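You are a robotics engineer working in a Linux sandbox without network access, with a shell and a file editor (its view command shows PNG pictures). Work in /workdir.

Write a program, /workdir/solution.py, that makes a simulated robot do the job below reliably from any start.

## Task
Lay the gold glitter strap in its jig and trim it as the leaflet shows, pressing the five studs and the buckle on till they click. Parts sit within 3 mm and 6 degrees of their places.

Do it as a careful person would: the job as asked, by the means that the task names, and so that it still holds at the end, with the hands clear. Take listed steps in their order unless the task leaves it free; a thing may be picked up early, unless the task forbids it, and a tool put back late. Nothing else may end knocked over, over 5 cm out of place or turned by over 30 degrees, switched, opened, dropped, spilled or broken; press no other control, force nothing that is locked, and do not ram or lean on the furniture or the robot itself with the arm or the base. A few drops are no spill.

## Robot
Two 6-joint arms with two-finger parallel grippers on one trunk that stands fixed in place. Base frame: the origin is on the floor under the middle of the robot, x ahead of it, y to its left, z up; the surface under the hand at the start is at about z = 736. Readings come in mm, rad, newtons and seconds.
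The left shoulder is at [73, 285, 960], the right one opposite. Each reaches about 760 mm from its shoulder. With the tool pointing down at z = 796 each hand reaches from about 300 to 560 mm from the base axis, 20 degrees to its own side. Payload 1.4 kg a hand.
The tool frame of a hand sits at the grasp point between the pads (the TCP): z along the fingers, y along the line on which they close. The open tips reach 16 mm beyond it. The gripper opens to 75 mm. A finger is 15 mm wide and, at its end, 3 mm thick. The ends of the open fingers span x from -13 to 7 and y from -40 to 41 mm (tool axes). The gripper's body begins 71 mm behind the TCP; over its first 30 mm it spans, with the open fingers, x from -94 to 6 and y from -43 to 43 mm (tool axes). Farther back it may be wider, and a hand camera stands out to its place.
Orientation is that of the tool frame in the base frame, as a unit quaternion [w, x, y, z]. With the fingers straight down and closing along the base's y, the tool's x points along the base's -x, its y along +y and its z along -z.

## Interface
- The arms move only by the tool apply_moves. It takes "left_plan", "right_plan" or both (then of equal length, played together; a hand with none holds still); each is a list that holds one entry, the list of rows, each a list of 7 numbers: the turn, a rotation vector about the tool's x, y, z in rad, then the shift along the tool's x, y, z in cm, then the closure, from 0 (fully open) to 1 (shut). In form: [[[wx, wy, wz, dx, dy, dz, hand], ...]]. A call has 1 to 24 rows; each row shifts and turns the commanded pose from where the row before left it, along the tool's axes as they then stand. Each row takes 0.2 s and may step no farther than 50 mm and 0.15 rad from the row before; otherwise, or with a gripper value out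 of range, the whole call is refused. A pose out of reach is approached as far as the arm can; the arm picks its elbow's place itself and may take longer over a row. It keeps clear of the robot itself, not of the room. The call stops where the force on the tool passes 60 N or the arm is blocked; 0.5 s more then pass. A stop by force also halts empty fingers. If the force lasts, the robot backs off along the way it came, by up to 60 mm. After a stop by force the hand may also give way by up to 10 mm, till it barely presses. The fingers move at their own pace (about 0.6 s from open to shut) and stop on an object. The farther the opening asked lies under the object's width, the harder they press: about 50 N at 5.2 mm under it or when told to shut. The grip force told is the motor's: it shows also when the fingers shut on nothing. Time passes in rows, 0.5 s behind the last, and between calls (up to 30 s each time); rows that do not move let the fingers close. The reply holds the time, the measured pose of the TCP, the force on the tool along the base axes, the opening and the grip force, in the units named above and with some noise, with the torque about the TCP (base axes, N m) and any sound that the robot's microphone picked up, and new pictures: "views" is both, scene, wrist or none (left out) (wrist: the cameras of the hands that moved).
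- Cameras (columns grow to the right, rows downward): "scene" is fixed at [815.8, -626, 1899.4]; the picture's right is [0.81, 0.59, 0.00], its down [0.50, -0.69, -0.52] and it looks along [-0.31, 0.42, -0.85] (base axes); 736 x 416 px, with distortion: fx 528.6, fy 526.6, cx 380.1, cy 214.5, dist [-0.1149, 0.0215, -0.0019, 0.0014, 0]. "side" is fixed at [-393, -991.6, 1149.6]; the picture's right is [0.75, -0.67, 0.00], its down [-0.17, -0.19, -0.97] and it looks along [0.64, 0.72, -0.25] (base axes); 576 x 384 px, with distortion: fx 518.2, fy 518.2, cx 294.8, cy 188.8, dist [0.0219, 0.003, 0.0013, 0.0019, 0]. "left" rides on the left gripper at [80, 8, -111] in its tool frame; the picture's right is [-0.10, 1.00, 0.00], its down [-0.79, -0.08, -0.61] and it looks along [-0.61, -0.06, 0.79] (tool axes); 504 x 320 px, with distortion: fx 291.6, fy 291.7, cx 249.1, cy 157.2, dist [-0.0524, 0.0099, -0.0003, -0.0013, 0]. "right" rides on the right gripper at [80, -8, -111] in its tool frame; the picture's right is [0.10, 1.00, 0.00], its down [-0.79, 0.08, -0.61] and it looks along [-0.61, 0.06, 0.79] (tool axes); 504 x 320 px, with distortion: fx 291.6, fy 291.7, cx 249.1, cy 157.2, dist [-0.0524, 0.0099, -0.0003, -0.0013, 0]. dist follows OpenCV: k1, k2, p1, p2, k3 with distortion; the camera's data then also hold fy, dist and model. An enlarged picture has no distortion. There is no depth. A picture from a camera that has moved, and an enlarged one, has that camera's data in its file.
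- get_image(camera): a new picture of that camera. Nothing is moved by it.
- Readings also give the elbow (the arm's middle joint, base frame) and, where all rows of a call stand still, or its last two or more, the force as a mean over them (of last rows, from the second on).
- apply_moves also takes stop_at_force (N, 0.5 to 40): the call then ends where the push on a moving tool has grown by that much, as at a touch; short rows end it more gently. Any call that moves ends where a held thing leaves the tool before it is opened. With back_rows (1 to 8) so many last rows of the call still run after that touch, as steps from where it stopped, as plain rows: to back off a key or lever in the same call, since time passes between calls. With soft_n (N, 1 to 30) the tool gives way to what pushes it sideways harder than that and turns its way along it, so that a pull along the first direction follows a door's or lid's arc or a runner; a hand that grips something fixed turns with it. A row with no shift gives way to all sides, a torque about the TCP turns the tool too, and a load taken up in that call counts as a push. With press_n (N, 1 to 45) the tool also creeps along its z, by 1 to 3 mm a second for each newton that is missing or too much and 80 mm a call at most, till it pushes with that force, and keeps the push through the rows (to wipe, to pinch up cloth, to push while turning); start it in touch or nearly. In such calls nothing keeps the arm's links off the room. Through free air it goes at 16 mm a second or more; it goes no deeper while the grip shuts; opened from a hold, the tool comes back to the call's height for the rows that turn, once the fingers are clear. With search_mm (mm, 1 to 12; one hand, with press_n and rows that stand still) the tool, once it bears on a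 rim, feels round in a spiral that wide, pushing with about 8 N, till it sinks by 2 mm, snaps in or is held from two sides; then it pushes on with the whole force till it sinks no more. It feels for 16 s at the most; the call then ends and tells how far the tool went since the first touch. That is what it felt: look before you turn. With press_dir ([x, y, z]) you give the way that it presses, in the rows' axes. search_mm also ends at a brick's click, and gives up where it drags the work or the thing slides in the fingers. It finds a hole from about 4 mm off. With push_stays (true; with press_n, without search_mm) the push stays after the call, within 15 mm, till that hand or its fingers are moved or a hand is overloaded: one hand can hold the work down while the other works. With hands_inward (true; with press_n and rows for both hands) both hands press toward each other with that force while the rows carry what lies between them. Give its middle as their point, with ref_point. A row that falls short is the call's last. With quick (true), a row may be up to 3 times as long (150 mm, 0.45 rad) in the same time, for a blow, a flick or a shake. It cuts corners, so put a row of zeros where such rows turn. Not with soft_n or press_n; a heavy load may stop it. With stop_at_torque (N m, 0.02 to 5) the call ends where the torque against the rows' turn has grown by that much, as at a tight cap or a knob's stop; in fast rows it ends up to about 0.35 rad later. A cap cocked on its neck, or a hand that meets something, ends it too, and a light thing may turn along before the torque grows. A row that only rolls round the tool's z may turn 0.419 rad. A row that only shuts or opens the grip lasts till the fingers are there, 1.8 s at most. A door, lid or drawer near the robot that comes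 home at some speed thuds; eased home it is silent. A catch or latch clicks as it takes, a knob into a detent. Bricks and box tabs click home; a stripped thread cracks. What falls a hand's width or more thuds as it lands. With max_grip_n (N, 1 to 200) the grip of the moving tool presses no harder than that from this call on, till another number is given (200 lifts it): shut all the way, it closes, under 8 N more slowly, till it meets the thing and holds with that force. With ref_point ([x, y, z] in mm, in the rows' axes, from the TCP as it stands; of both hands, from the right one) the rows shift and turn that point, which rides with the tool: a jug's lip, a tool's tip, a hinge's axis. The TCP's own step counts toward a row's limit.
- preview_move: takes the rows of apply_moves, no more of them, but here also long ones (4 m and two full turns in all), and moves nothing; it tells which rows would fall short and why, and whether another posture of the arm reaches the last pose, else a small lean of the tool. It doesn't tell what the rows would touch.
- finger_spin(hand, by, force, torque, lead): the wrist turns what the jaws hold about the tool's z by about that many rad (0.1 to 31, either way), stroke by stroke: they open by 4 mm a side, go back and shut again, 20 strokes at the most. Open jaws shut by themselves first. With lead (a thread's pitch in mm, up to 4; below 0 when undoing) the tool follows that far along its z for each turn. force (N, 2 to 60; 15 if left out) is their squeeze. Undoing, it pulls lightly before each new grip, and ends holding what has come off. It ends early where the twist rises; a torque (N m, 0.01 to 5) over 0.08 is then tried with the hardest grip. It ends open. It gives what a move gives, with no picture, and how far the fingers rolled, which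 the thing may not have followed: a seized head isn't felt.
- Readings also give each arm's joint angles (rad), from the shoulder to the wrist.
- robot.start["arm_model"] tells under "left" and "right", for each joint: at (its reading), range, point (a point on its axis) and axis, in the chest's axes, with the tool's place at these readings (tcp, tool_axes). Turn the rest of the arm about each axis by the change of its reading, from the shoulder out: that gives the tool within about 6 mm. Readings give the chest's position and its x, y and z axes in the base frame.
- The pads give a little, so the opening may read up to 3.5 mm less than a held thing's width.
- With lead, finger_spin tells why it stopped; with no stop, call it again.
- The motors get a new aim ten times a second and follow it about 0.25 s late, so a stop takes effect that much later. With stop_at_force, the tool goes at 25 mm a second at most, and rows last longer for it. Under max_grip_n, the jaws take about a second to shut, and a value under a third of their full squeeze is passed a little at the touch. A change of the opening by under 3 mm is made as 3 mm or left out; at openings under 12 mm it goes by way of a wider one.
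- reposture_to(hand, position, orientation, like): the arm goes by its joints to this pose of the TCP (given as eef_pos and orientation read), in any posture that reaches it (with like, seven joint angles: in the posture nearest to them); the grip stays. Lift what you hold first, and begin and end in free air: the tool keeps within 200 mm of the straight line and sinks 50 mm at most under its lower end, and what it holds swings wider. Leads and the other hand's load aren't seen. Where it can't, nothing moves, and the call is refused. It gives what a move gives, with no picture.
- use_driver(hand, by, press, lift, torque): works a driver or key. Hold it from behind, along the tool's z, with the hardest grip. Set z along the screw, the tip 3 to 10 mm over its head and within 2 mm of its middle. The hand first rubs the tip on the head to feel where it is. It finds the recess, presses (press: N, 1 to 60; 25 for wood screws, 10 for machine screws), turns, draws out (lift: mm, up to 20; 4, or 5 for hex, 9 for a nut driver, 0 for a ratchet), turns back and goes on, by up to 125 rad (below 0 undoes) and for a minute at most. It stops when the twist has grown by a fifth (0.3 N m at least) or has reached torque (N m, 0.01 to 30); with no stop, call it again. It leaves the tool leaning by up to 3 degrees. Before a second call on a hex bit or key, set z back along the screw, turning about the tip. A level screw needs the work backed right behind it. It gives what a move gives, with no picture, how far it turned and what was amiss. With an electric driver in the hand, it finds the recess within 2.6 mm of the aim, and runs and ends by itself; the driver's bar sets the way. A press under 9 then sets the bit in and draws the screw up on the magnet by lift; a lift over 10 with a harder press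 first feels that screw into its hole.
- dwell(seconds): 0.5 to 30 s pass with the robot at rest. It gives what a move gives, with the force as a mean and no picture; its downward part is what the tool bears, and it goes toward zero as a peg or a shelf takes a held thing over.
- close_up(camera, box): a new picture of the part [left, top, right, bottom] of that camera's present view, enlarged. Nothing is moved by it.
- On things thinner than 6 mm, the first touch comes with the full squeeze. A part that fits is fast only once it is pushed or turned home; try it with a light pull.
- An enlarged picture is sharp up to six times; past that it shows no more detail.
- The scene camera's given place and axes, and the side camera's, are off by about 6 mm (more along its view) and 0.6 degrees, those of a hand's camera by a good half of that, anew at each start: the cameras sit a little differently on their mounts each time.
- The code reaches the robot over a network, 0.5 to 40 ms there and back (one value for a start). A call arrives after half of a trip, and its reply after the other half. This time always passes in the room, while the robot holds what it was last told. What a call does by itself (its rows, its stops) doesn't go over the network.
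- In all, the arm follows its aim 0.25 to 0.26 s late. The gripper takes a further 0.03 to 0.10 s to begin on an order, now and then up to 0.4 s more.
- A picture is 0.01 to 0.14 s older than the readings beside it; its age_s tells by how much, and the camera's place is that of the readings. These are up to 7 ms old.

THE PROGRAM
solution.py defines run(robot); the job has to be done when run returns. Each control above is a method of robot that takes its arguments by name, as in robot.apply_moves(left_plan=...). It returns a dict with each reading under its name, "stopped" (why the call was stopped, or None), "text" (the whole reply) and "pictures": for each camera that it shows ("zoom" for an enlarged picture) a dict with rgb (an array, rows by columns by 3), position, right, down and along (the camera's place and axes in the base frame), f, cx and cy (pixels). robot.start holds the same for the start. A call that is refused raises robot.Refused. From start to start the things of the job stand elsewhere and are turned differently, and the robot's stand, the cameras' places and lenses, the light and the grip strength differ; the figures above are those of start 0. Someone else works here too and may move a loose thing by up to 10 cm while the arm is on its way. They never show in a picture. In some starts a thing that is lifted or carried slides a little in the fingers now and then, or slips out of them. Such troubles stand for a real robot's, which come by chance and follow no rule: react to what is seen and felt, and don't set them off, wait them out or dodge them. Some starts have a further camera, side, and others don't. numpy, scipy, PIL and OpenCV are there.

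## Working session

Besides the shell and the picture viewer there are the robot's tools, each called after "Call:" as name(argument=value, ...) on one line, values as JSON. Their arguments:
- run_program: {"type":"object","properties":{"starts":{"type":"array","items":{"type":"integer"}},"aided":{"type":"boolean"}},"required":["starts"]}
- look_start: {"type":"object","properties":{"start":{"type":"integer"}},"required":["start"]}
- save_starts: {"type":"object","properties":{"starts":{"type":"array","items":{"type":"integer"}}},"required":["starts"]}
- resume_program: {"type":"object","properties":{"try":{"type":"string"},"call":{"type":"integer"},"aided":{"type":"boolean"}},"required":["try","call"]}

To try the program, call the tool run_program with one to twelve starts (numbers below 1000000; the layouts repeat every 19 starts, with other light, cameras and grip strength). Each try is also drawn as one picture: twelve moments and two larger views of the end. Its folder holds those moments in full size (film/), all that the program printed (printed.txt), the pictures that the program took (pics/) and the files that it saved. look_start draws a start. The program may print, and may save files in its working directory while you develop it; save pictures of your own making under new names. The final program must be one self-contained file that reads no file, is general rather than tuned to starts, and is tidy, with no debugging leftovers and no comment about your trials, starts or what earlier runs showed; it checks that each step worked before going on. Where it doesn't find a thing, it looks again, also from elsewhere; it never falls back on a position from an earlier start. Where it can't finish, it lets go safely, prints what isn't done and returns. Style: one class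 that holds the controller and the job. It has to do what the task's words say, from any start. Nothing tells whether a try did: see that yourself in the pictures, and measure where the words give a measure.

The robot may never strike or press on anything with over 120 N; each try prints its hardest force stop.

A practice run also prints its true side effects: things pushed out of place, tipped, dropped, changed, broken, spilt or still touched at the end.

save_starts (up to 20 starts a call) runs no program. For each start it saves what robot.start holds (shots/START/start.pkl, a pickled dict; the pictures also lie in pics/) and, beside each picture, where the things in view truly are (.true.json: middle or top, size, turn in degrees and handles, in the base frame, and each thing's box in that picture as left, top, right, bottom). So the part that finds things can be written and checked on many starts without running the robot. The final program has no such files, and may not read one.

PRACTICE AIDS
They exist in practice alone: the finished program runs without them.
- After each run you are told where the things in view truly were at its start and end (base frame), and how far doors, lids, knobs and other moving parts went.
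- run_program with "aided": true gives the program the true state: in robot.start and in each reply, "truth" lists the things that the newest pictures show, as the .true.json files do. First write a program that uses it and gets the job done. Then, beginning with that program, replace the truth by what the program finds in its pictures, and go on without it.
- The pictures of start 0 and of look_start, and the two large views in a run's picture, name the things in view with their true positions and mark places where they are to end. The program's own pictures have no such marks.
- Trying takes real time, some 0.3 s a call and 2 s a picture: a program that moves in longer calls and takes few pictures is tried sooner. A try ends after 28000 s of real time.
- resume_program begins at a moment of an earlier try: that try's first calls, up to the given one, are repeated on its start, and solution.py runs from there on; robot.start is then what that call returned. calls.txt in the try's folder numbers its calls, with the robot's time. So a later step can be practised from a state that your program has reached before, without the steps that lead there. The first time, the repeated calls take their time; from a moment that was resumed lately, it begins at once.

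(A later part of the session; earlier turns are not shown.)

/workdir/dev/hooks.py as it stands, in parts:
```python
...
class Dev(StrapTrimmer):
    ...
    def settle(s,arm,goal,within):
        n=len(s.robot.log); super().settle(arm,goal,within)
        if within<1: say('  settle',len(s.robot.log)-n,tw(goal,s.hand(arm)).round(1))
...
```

```bash
cd /workdir && cat src/g_job.py
```

```text
# ---------------------------------------------------------------- the controller and the job

class StrapTrimmer:
    """Calibrates each arm on the jig, then fetches and sets the parts by sight and feel.

    Once the jig is found, all poses are in its frame. A step that fails raises RuntimeError.
    """

    def __init__(self, robot):
        self.robot, self.reading = robot, robot.start
        self.scale = 1.0
        self.parts = make_parts()
        self.strap = self.parts[0]
        self.jig = Record(kind=Record(shape=jig_shape(), radius=135), frame=np.eye(4))
        self.leaflet, self.rest = [], []
        self.scene_base = pose(-TABLE * UP)
        self.arms = [self.make_arm("left", 1), self.make_arm("right", -1)]

    def make_arm(self, name, side):
        model = self.robot.start["arm_model"][name]
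        tool = pose(model["tcp"] + 960 * UP, Rotation.from_matrix(np.transpose(model["tool_axes"])).as_rotvec())
        mount = inv(tool) @ camera_of(self.robot.start["pictures"][name])
        return Record(name=name, side=side, aim=joints_at(side, tool), gap=OPEN, told_mount=mount, mount=mount,
                      base=self.scene_base, offsets=np.zeros(6), tips=None, sightings=[], parked=False,
                      load=None, held=None)

    # ------------------------------------------------------------ where the hands are

    def joints(self, arm):
        w, x, y, z = self.reading[arm.name + "_orientation"]
        return joints_at(arm.side, pose(self.reading[arm.name + "_eef_pos"],
                                        Rotation.from_quat((x, y, z, w)).as_rotvec()))

    def hand(self, arm, joints=None):
        """The true pose of the tool, now or at these readings of the joints."""
        return arm.base @ tool_at(arm.side, (self.joints(arm) if joints is None else joints) + arm.offsets)

    def solve(self, arm, tools):
        return joints_at(arm.side, inv(arm.base) @ tools) - arm.offsets

    def gap(self, arm):
        return self.reading[arm.name + "_finger_gap"]

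    # ------------------------------------------------------------ keeping clear

    def clouds(self, thing, frame=None):
        frame = thing.frame if frame is None else frame
        return [] if frame is None else [apply(frame, self.scale * cloud) for cloud in thing.kind.shape.clouds]

    def obstacles(self, but=None):
        clouds = [apply(self.scene_base, block((-100, 135), (-600, 600), (850, 930)))]  # the robot's own beam
        clouds += self.clouds(self.jig) + self.rest
        if self.leaflet:
            clouds.append((np.vstack(self.leaflet)[:, None] + block(*[(-6, 6)] * 3)[:8]).reshape(-1, 3))
        return clouds + [cloud for part in self.parts if part is not but for cloud in self.clouds(part)]

    def room(self, tools, balls, obstacles, enough):
        centres = balls[0] @ tools[:, :3, :3].transpose(0, 2, 1) + tools[:, None, :3, 3]
        return clearance(obstacles, centres, balls[1], enough)

    def stretch(self, arm, tools):
        """How near the arm comes to its limits at each pose: 0 if far, infinite if beyond."""
        joints = self.solve(arm, tools)
        left = np.minimum(joints - JOINT_LOW, JOINT_HIGH - joints)
        return np.where(left.min(-1) < 0, np.inf, 3 * (np.maximum(0, 1 - left / JOINT_EASE) ** 2).sum(-1))

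    def strain(self, arm, tools, gap=None, but=None):
        """How ill the hand would come down to each of these poses; with a gap, counting what is in its way."""
        cost = ((np.arccos(np.clip(-tools[:, 2, 2], -1, 1)) - 0.25 * tools[:, 2, 0]) / 0.45) ** 2
        cost += np.maximum(self.stretch(arm, tools), self.stretch(arm, raised(tools, LIFT)))
        able = np.isfinite(cost)
        if gap is not None and able.any():
            balls = hand_balls(gap)
            tips = apply(tools[able][0], balls[0])[:, 2].min()
            obstacles = [cloud for cloud in self.obstacles(but) if cloud[:, 2].max() > tips - 0.5]
            room = np.min([self.room(raised(tools[able], lift), balls, obstacles, 5) for lift in (0, 8, 25)], 0)
            cost[able] += ((5 - room) / 3) ** 2 + np.minimum(room + 1, 0) ** 2
        return cost

    # ------------------------------------------------------------ moving

    def send(self, arm, path):
        """Lead the aim of an arm's joints along a path; what the robot says of it."""
        rows, text = [], ""
        for goal in path:
            change = np.abs(goal - arm.aim)
            count = int(max(change.sum() / 0.14, change[:4].sum() / 0.07)) + 1
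            for joints in np.linspace(arm.aim, goal, count + 1)[1:]:
                step = twist_between(np.eye(4), inv(tool_at(arm.side, arm.aim)) @ tool_at(arm.side, joints))
                rows.append(np.r_[step[3:], step[:3] / 10, 1 - arm.gap / OPEN].round(7).tolist())
                arm.aim = joints
        for first in range(0, len(rows), 24):
            self.reading = self.robot.apply_moves(**{arm.name + "_plan": [rows[first:first + 24]]})
            text += self.reading["text"]
            if self.reading["stopped"]:
                arm.aim = self.joints(arm)
                raise RuntimeError(self.reading["stopped"])
        return text

    def set_gap(self, arm, gap):
        arm.gap = min(gap, OPEN)
        self.send(arm, [arm.aim] * 3)

    def slide(self, arm, shift):
        """Shift the hand along a straight line, with the lead that its aim has now."""
        start, lead = self.hand(arm), arm.aim - self.joints(arm)
        steps = np.linspace(0, 1, int(norm(shift) / 4) + 2)[1:]
        return self.send(arm, [self.solve(arm, pose(step * shift) @ start) + lead for step in steps])

    def settle(self, arm, goal, within, swing=0.0):
        """Correct the aim until the soft joints have brought the hand to a pose.

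        Each try comes from above, and from one side by swing, so that friction and play stay alike.
        """
        wind_up = self.solve(arm, raised(goal, 6)) - self.solve(arm, goal) - swing * np.eye(6)[0]
        for attempt in range(12):
            hand = self.hand(arm)
            miss = twist_between(hand, goal)
            miss[3:] *= norm(miss[3:]) > 0.01 + 0.01 * within
            if norm(miss[:2]) < within and abs(miss[2]) < within and not miss[3:].any():
                return
            aim = arm.aim + (0.7 if attempt else 1) * (self.solve(arm, nudged(hand, miss)) - self.joints(arm))
            self.send(arm, [aim + wind_up, aim])
        if norm(miss[:3]) > within + 5:
            raise RuntimeError("the hand can't get to its place")

    def travel(self, arm, goal, margin=20):
        """Go to a pose above the work, drawing the arm in and up as far as things in the way ask."""
        for other in self.arms:
            if other is not arm and not other.parked:
                self.park(other)
        arm.parked = False
        balls = hand_balls(arm.gap)
        if arm.load:
            points = apply(arm.held, self.scale * arm.load.kind.shape.points[::23])
            balls = np.r_[balls[0], points], np.r_[balls[1], np.zeros(len(points))]
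        ends, ways = np.array([self.joints(arm), self.solve(arm, goal)]), []
        for tucked, share in product(TUCKED, (0, 0.15, 0.3, 0.5, 0.75, 1)):
            corners = np.insert(ends, 1, ends + share * (tucked - ends) * (0, 1, 1, 1, 1, 0), axis=0)
            tools = np.array([self.hand(arm, joints) for first, last, count in zip(corners, corners[1:], (5, 20, 5))
                              for joints in np.linspace(first, last, count)])
            room = self.room(tools, balls, self.obstacles(arm.load), margin)
            ways.append((room.min() - 4 * share, corners))
            if room.min() > min(room[0], room[-1]) - 3:
                break
        self.send(arm, max(ways, key=lambda way: way[0])[1][1:])
        self.settle(arm, goal, 5)

    def park(self, arm):
        self.travel(arm, arm.base @ hand_pose((200, arm.side * 540, 980), arm.side), 30)
        arm.parked = True

    def push(self, arm, joints, force, point):
        """The aim with which the hand, at these joint angles, bears on a point with a force."""
        tool = tool_at(arm.side, joints + arm.offsets)
        force, lever = force @ arm.base[:3, :3], apply(inv(arm.base), point) - tool[:3, 3]
        torques = np.r_[force, np.cross(lever, force)] @ jacobian(arm.side, joints + arm.offsets)
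        return joints + torques / JOINT_STIFFNESS

    # ------------------------------------------------------------ looking

    def zoom(self, name, camera, points):
        """A picture of a camera, enlarged so that it just holds these points."""
        lens = self.robot.start["pictures"][name]
        size = np.array(lens["rgb"].shape[1::-1])
        seen = apply(inv(camera), points)
        flat = np.clip(seen[:, :2] / np.maximum(seen[:, 2:], 1), -1.1, 1.1)
        flat *= 1 + lens["dist"][0] * (flat ** 2).sum(1, keepdims=True)
        pixels = np.clip(flat * lens["f"] + (lens["cx"], lens["cy"]), 0, size)
        half = size * np.clip((np.ptp(pixels, axis=0) / size).max(), 1 / 6, 1) / 2
        middle = np.clip((pixels.min(0) + pixels.max(0)) / 2, half, size - half)
        box = np.r_[middle - half, middle + half].round().astype(int).tolist()
        return self.robot.close_up(camera=name, box=box)["pictures"]["zoom"]

    def snap(self, arm, place, radius):
        """A hand camera's view of what lies round a place, with the fingers masked."""
        camera = self.hand(arm) @ arm.mount
        picture = self.zoom(arm.name, camera, place + circle(radius, 0) * (1, 0.8, 1) @ camera[:3, :3].T)
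        joints = joints_at(arm.side, camera_of(picture) @ inv(arm.told_mount))
        tool = self.hand(arm, joints)
        view = make_view(picture, tool @ arm.mount)
        view.joints, view.tool = joints, tool
        fingers = finger_clouds(self.gap(arm)) + [block((-94, 6), (-75, 75), (-85, -66))]
        cover(view, [apply(tool, cloud) for cloud in fingers], 0.8 if arm.tips else 5)
        return view

    def snap_along(self, arm, frame, reach):
        """Two views that together hold the jig or the strap."""
        return [self.snap(arm, apply(frame, (self.scale * x, 0, 10)), 55 + reach) for x in (-65, 65)]

    def overview(self, name):
        """A fixed camera's whole view, and enlarged views of its parts that may show the table."""
        size = np.array(self.robot.start["pictures"][name]["rgb"].shape[1::-1])
        table = apply(self.scene_base, list(product(range(190, 760, 20), range(-560, 560, 20), [TABLE])))
        views = []
        for corner, span in [((0, 0), 1)] + [(corner, 0.35) for corner in product((0, 0.325, 0.65), repeat=2)]:
            box = np.r_[size * corner, size * corner + size * span].round().astype(int)
            if views and not ((project(views[0], table) > box[:2]) & (project(views[0], table) < box[2:])).all(1).any():
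                continue
            picture = self.robot.close_up(camera=name, box=box.tolist())["pictures"]["zoom"]
            views.append(make_view(picture, self.scene_base @ camera_of(picture)))
        return views

    # ------------------------------------------------------------ finding the work

    def find_jig(self):
        """Find the jig, make its frame the frame of the work, and note what stands round it."""
        for arm in self.arms:
            self.send(arm, [joints_at(arm.side, hand_pose((200, arm.side * 540, 980), arm.side))])
            arm.parked = True
        views = self.overview("scene")
        plan = plan_view(views, (150, -450), (750, 500), 1.5)
        fit = max(spot_jig(plan, 0.002), key=lambda fit: fit.quality)
        eye = plan.camera[:3, 3]
        self.scale = eye[2] / (eye[2] - fit.frame[2, 3])
        to_jig = inv(pose(eye + self.scale * (fit.frame[:3, 3] - eye), heading(fit.frame) * UP))
        self.scene_base = to_jig @ self.scene_base
        for arm in self.arms:
            arm.base = self.scene_base
        for view in views:
            view.camera = to_jig @ view.camera
        self.first = Record(base=self.scene_base, scale=self.scale, eye=views[0].camera[:3, 3])
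        self.find_fixtures(plan_view(views, (-460, -220), (420, 400), 2.5))
        self.note_parts(plan_view(views, *TABLE_TOP, PLAN_PIXEL))

    def find_fixtures(self, plan):
        shape, guesses = leaflet_shape(), level_poses([(0, 145, 0)], range(-12, 13, 2))
        fits = {size: locate([plan], shape, guesses, size, 170, (50, 50, 0.5, 0.005, 0.002, 0.1), 3)
                for size in (0.94, 0.98, 1.02, 1.06)}
        size = max(fits, key=lambda size: fits[size].quality)
        self.leaflet = [apply(fits[size].frame, size * cloud) for cloud in shape.clouds]
        shape = rest_shape()
        fit = locate([plan], shape, [pose((-245, 0, 0))], 1, 40, (50, 50, 0.5, 0.002, 0.002, 0.02), 2.5)
        self.rest = [apply(fit.frame, cloud) for cloud in shape.clouds]

    def spot(self, plan, kind):
        """The likely poses of loose parts of one kind in a plan, best first."""
        plan = Record(**{**vars(plan), "cover": plan.cover.copy()})
        cover(plan, self.leaflet, 3)
        if kind is self.strap.kind:
            fits = spot_strap(plan, kind, self.scale)
        else:
            known = [self.jig, self.strap] + [part for part in self.parts if part.seated]
            cover(plan, self.rest + [cloud for thing in known for cloud in self.clouds(thing)], 1)
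            fits = spot_small(plan, kind, self.scale)
        frames = []
        for fit in sorted(fits, key=lambda fit: -fit.quality):
            if fit.quality > 0.18 and all(norm(fit.frame[:3, 3] - frame[:3, 3]) > kind.radius for frame in frames):
                frames.append(fit.frame)
        return frames

    def note_parts(self, plan):
        spotted = {}
        for part in self.parts:
            if not part.seated:
                if id(part.kind) not in spotted:
                    spotted[id(part.kind)] = iter(self.spot(plan, part.kind))
                part.frame = next(spotted[id(part.kind)], None)

    # ------------------------------------------------------------ calibrating

    def calibrate(self, arm):
        """Learn the errors of an arm's joints and of its camera's mount from views of the jig."""
        tools = np.array([hand_pose((0, 0, 15), yaw * DEG, tilt * DEG) @ pose(turn=(sway * DEG, 0, 0))
                          @ pose((40, 0, -away)) for yaw, tilt, sway, away
                          in product(range(0, 360, 15), (-15, 0, 15, 30), (-20, 0, 20), (110, 180))])
        tools = tools[self.stretch(arm, tools) < 2]
        tools = tools[self.room(tools, hand_balls(OPEN), self.obstacles(), 50) > 45]
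        joints = self.solve(arm, tools) * (2, 1, 1, 1, 1, 0.5)
        novelty = 9 - np.abs(joints[:, 4:]).sum(1) - np.abs(tools[:, 2, 0]) + tools[:, 2, 3] / 200
        self.set_gap(arm, OPEN)
        for _ in range(14):
            choice = novelty.argmax()
            novelty = np.minimum(novelty, norm(joints - joints[choice], axis=1))
            self.travel(arm, tools[choice], 45)
            if not arm.tips:
                self.sight_fingertips(arm)
            self.sight_jig(arm)
            if len(arm.sightings) >= 8 and arm.tips:
                return
        if len(arm.sightings) < 3:
            raise RuntimeError(f"the {arm.name} hand's camera doesn't see the jig")

    def sight_fingertips(self, arm):
        views = [make_view(self.zoom(arm.name, arm.mount, [(FINGER_FRONT, side * OPEN / 2, 8)]), arm.told_mount)
                 for side in (-1, 1)]
        for view in views:
            cover(view, [block((-90, 9), (-60, 60), (-60, -5))], 0)
        shape = make_shape([[cloud] for cloud in finger_clouds(OPEN, (FINGER[0], (-25, -37, 10)))], spacing=0.3)
        guesses = [pose(depth * arm.told_mount[:3, 2]) for depth in (0, -3, 3, -6, 6, -9, 9)]
        fit = locate(views, shape, guesses, 1, 10, (5, 5, 5, 0.004, 0.004, 0.004), 0.4, 7)
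        if fit.quality > 0.5:
            arm.tips = Record(seen=apply(inv(arm.told_mount) @ fit.frame, BETWEEN_TIPS))
            self.fit_arms()

    def sight_jig(self, arm):
        reach = 35 if len(arm.sightings) < 3 else 12
        views = self.snap_along(arm, np.eye(4), reach)
        tilts = [(0, 0), (3, 0), (-3, 0), (0, 3), (0, -3)]
        guesses = [pose(z * UP, np.array([*tilt, yaw]) * DEG)
                   for z, yaw, tilt in product((0, -10, 10, -20, 20), (0, -3, 3, -6, 6), tilts)]
        spread = (20, 20, 20, 0.1, 0.1, 0.1)
        fit = max((locate(pair, self.jig.kind.shape, guesses[:reach * 4], self.scale, reach, spread, 1.5, 4)
                   for pair in (views, views[::-1])), key=lambda fit: fit.quality)
        for grain in (1.5, 0.8):
            fit = refine(views, self.jig.kind.shape, fit.frame, self.scale, fit.frame, spread, grain)
        if fit.quality > 0.4 and np.trace(fit.doubt) < 2:
            seen = inv(views[0].camera) @ fit.frame
            seen[:3, 3] /= self.scale
            doubt = fit.doubt + np.diag(np.square((0.7, 0.7, 0.4, 0.003, 0.003, 0.003)))
            arm.sightings.append(Record(joints=views[0].joints, seen=seen, weight=inv(np.linalg.cholesky(doubt))))
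            self.fit_arms()

    def fit_arms(self):
        """Fit the work's scale and each arm's base, camera mount and joint offsets to all sightings."""
        spread = np.r_[15, 15, 12, [3.5] * 3, [0.006] * 3, [0.04] * 6]
        arms = [arm for arm in self.arms if arm.tips or arm.sightings]

        def misses(values):
            self.scale, found = self.first.scale * (1 + 0.02 * values[0]), []
            for arm, errors in zip(arms, values[1:].reshape(-1, 15) * spread):
                arm.base = pose(errors[:3]) @ self.first.base
                arm.mount, arm.offsets = nudged(arm.told_mount, errors[3:9]), errors[9:]
                if arm.tips:
                    found.append((apply(arm.mount, arm.tips.seen) - BETWEEN_TIPS) / 0.3)
                for sighting in arm.sightings:
                    seen = sighting.seen.copy()
                    seen[:3, 3] *= self.scale
                    jig = self.hand(arm, sighting.joints) @ arm.mount @ seen
                    found.append(sighting.weight @ twist_between(np.eye(4), jig))
            return np.concatenate([values, *found])

        self.misfit = misses(least_squares(misses, np.zeros(1 + 15 * len(arms)), loss="soft_l1", f_scale=2, max_nfev=25).x)
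        self.scene_base = pose(self.first.eye * (self.scale / self.first.scale - 1)) @ self.first.base

    # ------------------------------------------------------------ measuring parts

    def sight(self, arm, part, reach):
        """Measure a part that lies within reach of where it is thought to be; whether it is there."""
        kind, frame = part.kind, part.frame
        if part is self.strap:
            views = self.snap_along(arm, frame, reach)
            turns = [np.array(turn) * reach / 600 for turn in product((0, -4, 4), (0, -1, 1), (0, -1, 1, -2, 2))]
            spread = (reach, reach, reach / 2, 0.1, 0.05, 0.1)
        else:
            views = [self.snap(arm, apply(frame, 5 * UP), self.scale * kind.radius + reach + 4)]
            turns = [yaw * UP for yaw in ((0,) if kind.symmetry > 6 else (0, -0.1, 0.1, -0.2, 0.2))]
            spread = (reach, reach, 3, 0.01, 0.01, 0.2)
        ray = unit(frame[:3, 3] - views[0].camera[:3, 3])
        guesses = [pose(depth * ray) @ frame @ pose(turn=turn)
                   for depth in ((0, -reach / 2, reach / 2) if part is self.strap else (0,)) for turn in turns]
        fit = locate(views, kind.shape, guesses, self.scale, reach, spread, 0.7 + kind.radius / 150, 5)
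        fit = refine(views, kind.shape, fit.frame, self.scale, frame, spread, 0.4 + kind.radius / 300)
        if fit.quality > 0.15:
            part.frame = fit.frame
        return fit.quality > 0.15

    def sight_load(self, arm, reach):
        """Measure how a hand holds its load."""
        part, kind = arm.load, arm.load.kind
        frame = self.hand(arm) @ arm.held
        if part is self.strap:
            views = self.snap_along(arm, frame, reach)
        else:
            views = [self.snap(arm, apply(frame, 5 * UP), self.scale * kind.radius + reach + 2)]
        frame = views[0].tool @ arm.held
        spread = (1, 1, 1, 0.03, 0.03, 0.1)
        guesses = [frame @ pose(turn=yaw * UP) for yaw in np.array((0, -1, 1, -2, 2)) * 2 / (kind.radius + 5)]
        fit = locate(views, kind.shape, guesses, self.scale, reach, spread, 0.5 + kind.radius / 150)
        fit = refine(views, kind.shape, fit.frame, self.scale, frame, spread, 0.3 + kind.radius / 300)
        if fit.quality < 0.1:
            raise RuntimeError(f"the {part.name} isn't seen in the hand")
        arm.held = inv(views[0].tool) @ fit.frame
        return views

    def sight_support(self, arm, part, reach, views=None):
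        """Measure what a part is set on: the jig, or the strap round the part's post."""
        support = self.jig if part is self.strap else self.strap
        views = views or [self.snap(arm, apply(support.frame, self.scale * part.place * (1, 1, 0)), 65)]
        hiding = [cloud for other in self.parts[1:] if other.seated for cloud in self.clouds(other)]
        for view in views:
            cover(view, hiding + (self.clouds(part, view.tool @ arm.held) if arm.load else []), 1.5)
        spread = (reach, reach, 1, 0.005, 0.005, 0.01)
        fit = locate(views, support.kind.shape, [support.frame], self.scale, reach, spread, 1.0)
        fit = refine(views, support.kind.shape, fit.frame, self.scale, support.frame, spread, 0.6)
        if fit.quality < 0.1:
            raise RuntimeError(f"the seat of the {part.name} isn't seen")
        support.frame = fit.frame

    def seat(self, part):
        support = self.jig if part is self.strap else self.strap
        return support.frame @ pose(self.scale * part.place, part.yaw * UP)

    # ------------------------------------------------------------ handling parts

    def grip_costs(self, arm, part, frame, opening):
        """For each way to hold a part at a pose: the least strain, and the grip that has it."""
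        costs, grips = [], []
        for grip in grips_on(part.kind, self.scale):
            strain = self.strain(arm, frame @ grip.tools, opening and grip.width + opening, part) + grip.cost
            costs.append(strain.min())
            grips.append(Record(tool=grip.tools[strain.argmin()], width=grip.width))
        return np.array(costs), grips

    def plan(self, part):
        moves = []
        for arm in self.arms:
            costs, grips = self.grip_costs(arm, part, part.frame, 14)
            costs = costs + self.grip_costs(arm, part, self.seat(part), 5)[0]
            moves.append(Record(cost=costs.min(), arm=arm, grip=grips[costs.argmin()]))
        return min(moves, key=lambda move: move.cost)

    def pick(self, arm, part, grip):
        arm.gap = OPEN
        self.travel(arm, raised(part.frame @ grip.tool, LIFT))
        if not self.sight(arm, part, 25):
            raise RuntimeError(f"the {part.name} isn't where it was")
        self.settle(arm, raised(part.frame @ grip.tool, 30), 2)
        if not self.sight(arm, part, 5):
            raise RuntimeError(f"the {part.name} isn't where it was")
        self.set_gap(arm, grip.width + 14)
        self.settle(arm, raised(part.frame @ grip.tool, 14), 1.5)
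        self.settle(arm, raised(part.frame @ grip.tool, 3), 1.5)
        if not self.sight(arm, part, 4):
            raise RuntimeError(f"the {part.name} isn't between the fingers")
        self.settle(arm, part.frame @ grip.tool, 0.7)
        self.set_gap(arm, 0)
        held = inv(self.hand(arm)) @ part.frame
        arm.load, arm.held = part, pose((0, -apply(held, self.scale * part.kind.grip_at)[1], 0)) @ held
        self.slide(arm, LIFT * UP)
        if not -4 < self.gap(arm) - grip.width < 3:
            raise RuntimeError(f"the fingers missed the {part.name}")
        self.sight_load(arm, 4)

    def put(self, arm, part):
        turns = like_turns(part.kind)
        turn = turns[self.strain(arm, self.seat(part) @ turns @ inv(arm.held), self.gap(arm) + 6, part).argmin()]
        slide = self.scale * part.slide
        self.travel(arm, raised(self.seat(part) @ turn @ inv(arm.held), LIFT))
        for height, within in [(slide + 10, 1.5)] + [(slide + 2, 0.6)] * 5:
            views = self.sight_load(arm, 3)
            self.sight_support(arm, part, 4, views if part is self.strap else None)
            goal = raised(self.seat(part) @ turn @ inv(arm.held), height)
            if within < 1 and norm(twist_between(self.hand(arm), goal)[:3] * (1, 1, 0.5)) < 0.8:
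                break
            self.settle(arm, goal, within, 0.014)
        self.lower(arm, part, slide)
        self.set_gap(arm, self.gap(arm) + 7)
        part.frame, part.seated, arm.load = self.hand(arm) @ arm.held, True, None
        self.slide(arm, LIFT * UP)

    def lower(self, arm, part, slide):
        self.slide(arm, -(slide + 8) * UP)
        joints, point = self.joints(arm), (self.hand(arm) @ arm.held)[:3, 3]
        for force in ((6, 12, 20, 30, 40, 48) if part.clicks else (6,)):
            if "click" in self.send(arm, [self.push(arm, joints, -force * UP, point)]):
                break
        self.send(arm, [self.push(arm, joints, -3 * UP, point)])
        self.send(arm, [self.joints(arm)])

    def work(self):
        self.find_jig()
        for arm in self.arms[::-1]:
            self.calibrate(arm)
        for part in self.parts:
            move = self.plan(part)
            self.pick(move.arm, part, move.grip)
            self.put(move.arm, part)
        self.park(move.arm)


def run(robot):
    StrapTrimmer(robot).work()
```

```bash
cd /workdir && cat dev/hooks.py dev/wrap.py dev/mk.sh dev/replay.py dev/lib.py dev/util.py dev/sheet.py dev/truth.py; ls runs | tail -20
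```

```text
TR=[]; FITS=[]; _refine=refine; CUR=Record(job=None)
def say(*a): TR.append(f'{len(CUR.job.robot.log)} '+' '.join(' '.join(f'{x:.2f}' if isinstance(x,float) else str(x) for x in a).split()))
def refine(views,shape,frame,scale,prior,spread,grain):
    f=_refine(views,shape,frame,scale,prior,spread,grain); CUR.last=Record(views=views,shape=shape,fit=f,scale=scale,prior=prior,spread=spread,grain=grain); return f
def keep(tag):
    l=CUR.last; l.tag=f'{len(CUR.job.robot.log)} {tag} {l.fit.quality:.2f}'
    if getattr(CUR,'replay',0): l.views=[Record(**{**vars(v),'cover':v.cover.copy()}) for v in l.views]; FITS.append(l)
    return l
def tw(a,b): return twist_between(a,b)*[1,1,1,57.3,57.3,57.3]
class Dev(StrapTrimmer):
    def __init__(s,r): CUR.job=s; s.verbose=False; s.t0=_t.time(); super().__init__(r)
    def finish(s): open('trace.txt','w').write('\n'.join(TR)+'\n'); print('real',round(_t.time()-s.t0),'cpu',round(_t.process_time()))
    def fitline(s,tag):
        l=keep(tag); say(tag,'q',float(l.fit.quality),'moved',tw(l.prior,l.fit.frame).round(1),'sd',float(np.sqrt(np.diag(l.fit.doubt))[:3].max()))
    def sight_jig(s,arm): super().sight_jig(arm); s.jq=getattr(s,'jq',[])+[f'{len(s.robot.log)}:{keep("jig").fit.quality:.2f}']
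    def calibrate(s,arm):
        super().calibrate(arm); say('CAL',arm.name,'scale',f'{s.scale:.4f}','off',(arm.offsets/DEG).round(1),'mount',tw(arm.told_mount,arm.mount).round(1),'rms',float(s.misfit[31:].std()),*s.jq); s.jq=[]
    def sight(s,arm,part,reach): o=super().sight(arm,part,reach); s.fitline('see'); return o
    def sight_load(s,arm,*a):
        try: return super().sight_load(arm,*a)
        finally: s.fitline('load')
    def sight_support(s,*a):
        try: return super().sight_support(*a)
        finally: s.fitline('seat')
    def plan(s,part):
        m=super().plan(part); say('PLAN',part.name,m.arm.name,float(m.cost),'tilt',round(np.arcsin(-m.grip.tool[2,0])/DEG),'at',part.frame[:3,3].round()); return m
    def settle(s,arm,goal,within):
        n=len(s.robot.log); super().settle(arm,goal,within)
        if within<1: say('  settle',len(s.robot.log)-n,tw(goal,s.hand(arm)).round(1))
    def set_gap(s,arm,gap): super().set_gap(arm,gap); say('  gap',round(gap,1),s.gap(arm),s.reading[arm.name+'_grasp_force'])
    def send(s,arm,path):
        t=super().send(arm,path); extra=[l for l in t.split('\n') if not l.startswith(('left','right','chest','time'))]
        if s.verbose and arm.load: say('    ',apply(inv(s.seat(arm.load)),(s.hand(arm)@arm.held)[:3,3]).round(1),s.reading[arm.name+'_ft_force'],s.gap(arm),*extra)
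        elif extra: say('   TEXT',*extra)
        return t
    def true_rel(s,arm,part,tag):
        if not s.robot.truth or part is s.strap: return
        s.snap(arm,s.seat(part)[:3,3],150); T=s.robot.truth; st=[t for t in T if 'glitter' in t['name']]
        if not st: return
        F=pose(st[0]['centre'],st[0]['yaw']*DEG*UP)@pose((0,0,-13.75*s.scale))
        R=[apply(inv(F),np.array(t['centre'])-t['size'][2]/2*UP)-s.scale*part.place for t in T if part.name.split()[-2:][0] in t['name'] or part.name.split()[0] in t['name']]
        if R: say('   TRUE',tag,min(R,key=norm).round(1),'est',apply(inv(s.seat(part)),(s.hand(arm)@arm.held)[:3,3]).round(1),st[0]['centre'],st[0]['tilt'])
    def lower(s,arm,part,*a):
        s.true_rel(arm,part,'hover'); s.verbose=True
        try: return super().lower(arm,part,*a)
        finally: s.verbose=False; s.true_rel(arm,part,'down')

# ======== dev wrapper
import pickle,time as _t,traceback
np.set_printoptions(precision=2,suppress=True,linewidth=200)
class Tap:
    def __init__(s,r): s.r=r; s.start=r.start; s.Refused=r.Refused; s.log=[]; s.truth=r.start.get('truth')
    def __getattr__(s,n):
        def f(**kw):
            o=getattr(s.r,n)(**kw); s.truth=o.get('truth') or s.truth
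            e=dict(o); e['pictures']={k:{a:b for a,b in p.items() if a!='rgb'} for k,p in (o.get('pictures') or {}).items()}
            s.log.append((n,kw,e)); return o
        return f
exec(open('/workdir/dev/hooks.py').read())
def run(robot):
    open('hooks.py','w').write(open('/workdir/dev/hooks'+'.py').read())
    tap=Tap(robot); job=Dev(tap)
    try: job.work()
    except Exception: print(traceback.format_exc()[-900:])
    finally:
        pickle.dump((robot.start,tap.log),open('log.pkl','wb')); job.finish()
cd /workdir; cat src/*.py dev/wrap.py > solution.py; python3 -c "import ast;ast.parse(open('solution.py').read())"; mkdir -p bak; cat src/*.py > bak/$(date +%d%H%M).py
import sys,glob,pickle,os
from util import *
from PIL import Image
class End(BaseException): pass
class Replay:
    class Refused(Exception): pass
    def __init__(s,d,stop=10**9):
        s.start,s.L=pickle.load(open(d+'/log.pkl','rb')); s.log=[]; s.stop=stop; s.truth=s.start.get('truth')
        s.P=iter(sorted(glob.glob(d+'/pics/*_zoom.png'),key=lambda p:int(os.path.basename(p).split('_')[0])))
    def __getattr__(s,n):
        def f(**kw):
            if len(s.log)>=min(len(s.L),s.stop): raise End
            m,k,o=s.L[len(s.log)]; s.log.append(1)
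            if m!=n: print('diverged at',len(s.log)); raise End
            s.truth=o.get('truth') or s.truth
            if 'zoom' in o['pictures']: o={**o,'pictures':{'zoom':{**o['pictures']['zoom'],'rgb':np.array(Image.open(next(s.P)).convert('RGB'))}}}
            return o
        return f
def rundir(a): return sorted(glob.glob(f'/workdir/runs/*{a}' if '_' in a else f'/workdir/runs/*_start{a}'))[-1]
def replay(d,stop=10**9):
    G={}; src=open(d+'/solution.py').read()
    if os.path.exists(d+'/hooks.py'): src=src.replace('/workdir/dev/hooks.py',d+'/hooks.py')
    exec(src,G); G['CUR'].replay=1; job=G['Dev'](Replay(d,stop))
    try: job.work()
    except (End,RuntimeError): pass
    return G,job
def overlay(G,l,frame=None):
    out=[]
    for v in l.views:
        im=v.rgb.copy(); im[v.cover>0]=im[v.cover>0]*.6+(0,0,50)
        e=G['outline'](v,l.shape,l.fit.frame if frame is None else frame,l.scale,2000)
        for p in e.pixels.round().astype(int): im[p[1]:p[1]+2,p[0]:p[0]+2]=(255,0,255)
        out.append(im if im.shape[1]<600 else cv2.resize(im,(504,320),interpolation=cv2.INTER_AREA))
    return out
if __name__=='__main__':
    N=list(map(int,sys.argv[2:])); G,job=replay(rundir(sys.argv[1]),max(N)); ims=[];lab=[]
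    for l in G['FITS']:
        if int(l.tag.split()[0]) in N:
            for im in overlay(G,l): ims.append(im); lab.append(l.tag)
    sheet(ims,3,labels=lab)
import glob as _g
for _f in sorted(_g.glob('/workdir/src/*.py')): exec(compile(open(_f).read(),_f,'exec'))
from util import *
import time
def draw(view,items,scale,k=1):
    im=cv2.resize(view.rgb,None,fx=k,fy=k,interpolation=cv2.INTER_CUBIC) if k!=1 else view.rgb.copy()
    for shape,frame in items:
        e=outline(view,shape,frame,scale,2000)
        for p in ((e.pixels+.5)*k-.5).round().astype(int): im[p[1],p[0]]=(255,0,255); im[p[1]+1,p[0]]=(255,0,255) if k>1 else im[p[1]+1,p[0]]
    return im
import glob,pickle,sys,numpy as np,cv2
from sheet import *
np.set_printoptions(precision=2,suppress=True,linewidth=160)
def lastrun(k=-1): return sorted(glob.glob('/workdir/runs/*'),key=lambda p:int(p.split('/')[-1].split('_')[0]))[k]
import numpy as np, cv2
from PIL import Image
def sheet(ims,n=3,out='/workdir/dev/a.png',labels=None,scale=1):
    H=max(i.shape[0] for i in ims);W=max(i.shape[1] for i in ims)
    o=[]
    for k,i in enumerate(ims):
        if i.ndim==2: i=np.dstack([i]*3)
        c=np.zeros((H,W,3),np.uint8); c[:i.shape[0],:i.shape[1]]=np.clip(i,0,255)
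        if scale!=1: c=cv2.resize(c,None,fx=scale,fy=scale,interpolation=cv2.INTER_AREA if scale<1 else cv2.INTER_CUBIC)
        t=str(labels[k] if labels else k)
        cv2.putText(c,t,(3,14),0,0.5,(0,0,0),3);cv2.putText(c,t,(3,14),0,0.5,(255,255,0),1); o.append(c)
    while len(o)%n: o.append(o[0]*0)
    Image.fromarray(np.vstack([np.hstack(o[i:i+n]) for i in range(0,len(o),n)])).save(out)
import json,glob,pickle,sys
def truth(s):
    T=[]
    for f in sorted(glob.glob(f'/workdir/shots/{s}/pics/*.true.json')):
        for t in json.load(open(f))['things']:
            if not any(u['name']==t['name'] and u['centre']==t['centre'] for u in T): T.append(t)
    return T
if __name__=='__main__':
  for l in range(19):
    for s in (l,l+19):
        T=truth(s)
        d=pickle.load(open(f'shots/{s}/start.pkl','rb'))
        g=lambda n:[t for t in T if t['name'].startswith(n)][0]
        I=lambda v:[int(x) for x in v]
        print(s,len(d['pictures']),I(g('glit')['centre']),g('glit')['yaw'],I(g('glit')['size']),g('glit')['tilt'],I(g('glit')['foot_top_z']),'|',I(g('large')['centre']),I(g('large')['size']),I(g('large')['foot_top_z']),I(g('small')['size']),I(g('trim')['size']),I(g('yellow')['size']),[t['tilt'] for t in T if t['tilt']])
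  print([t for t in truth(2) if t['name'].startswith('strap')])
011_start2
011_start3
011_start4
011_start5
011_start6
011_start7
011_start8
011_start9
012_start10
012_start11
012_start12
012_start13
012_start14
012_start15
012_start16
012_start17
012_start18
013_start7
014_start7
015_start11
```

View /workdir/start0/pics/000_scene.png

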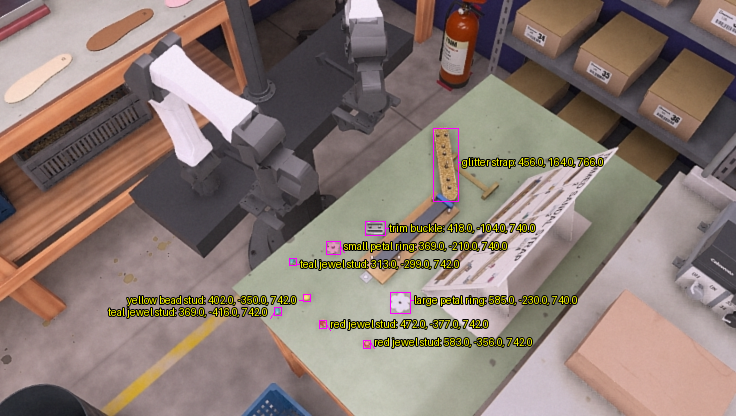

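```bash
cd /workdir && python3 - <<'E'
s=open('dev/hooks.py').read()
s=s.replace("def settle(s,arm,goal,within):\n        n=len(s.robot.log); super().settle(arm,goal,within)","def settle(s,arm,goal,within,*a):\n        n=len(s.robot.log); super().settle(arm,goal,within,*a)")
open('dev/hooks.py','w').write(s)
E
sh dev/mk.sh
```

```text
(no output)
```

Call:
run_program(starts=[11], aided=true)

```text
start 11: the program ran to its end; ended at 910 s after 744 calls; force stops 0; side effects: none; picture: runs/016_start11/film.png
truly, at the start (base frame, mm): glitter strap middle [270.0, 237.0, 770.0], turned 136.0 degrees; large petal ring middle [455.0, 119.0, 748.0], turned -151.0 degrees; small petal ring middle [307.0, -295.0, 748.0], turned 176.0 degrees; yellow bead stud middle [438.0, -170.0, 750.0], turned 165.0 degrees; teal jewel stud middle [327.0, 21.0, 750.0], turned 133.0 degrees; teal jewel stud middle [507.0, -55.0, 750.0], turned -87.0 degrees; red jewel stud middle [282.0, -75.0, 750.0], turned 148.0 degrees; red jewel stud middle [340.0, -165.0, 750.0], turned -134.0 degrees; trim buckle middle [456.0, -57.0, 748.0], turned 144.0 degrees; strap leaflet middle [652.0, -49.0, 886.0], turned -88.0 degrees
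truly, at the end (base frame, mm): glitter strap middle [386.0, -23.0, 780.0], turned -88.0 degrees; large petal ring middle [386.0, -37.0, 775.0], turned 96.0 degrees; small petal ring middle [386.0, -37.0, 783.0], turned -176.0 degrees; yellow bead stud middle [386.0, -37.0, 795.0], turned 44.0 degrees; teal jewel stud middle [385.0, 3.0, 779.0], turned -31.0 degrees; teal jewel stud middle [389.0, -68.0, 778.0], turned -6.0 degrees; red jewel stud middle [385.0, 27.0, 777.0], turned 0.0 degrees; red jewel stud middle [388.0, -97.0, 780.0], turned -105.0 degrees; trim buckle middle [384.0, 65.0, 775.0], turned -89.0 degrees
real 762 cpu 33
```

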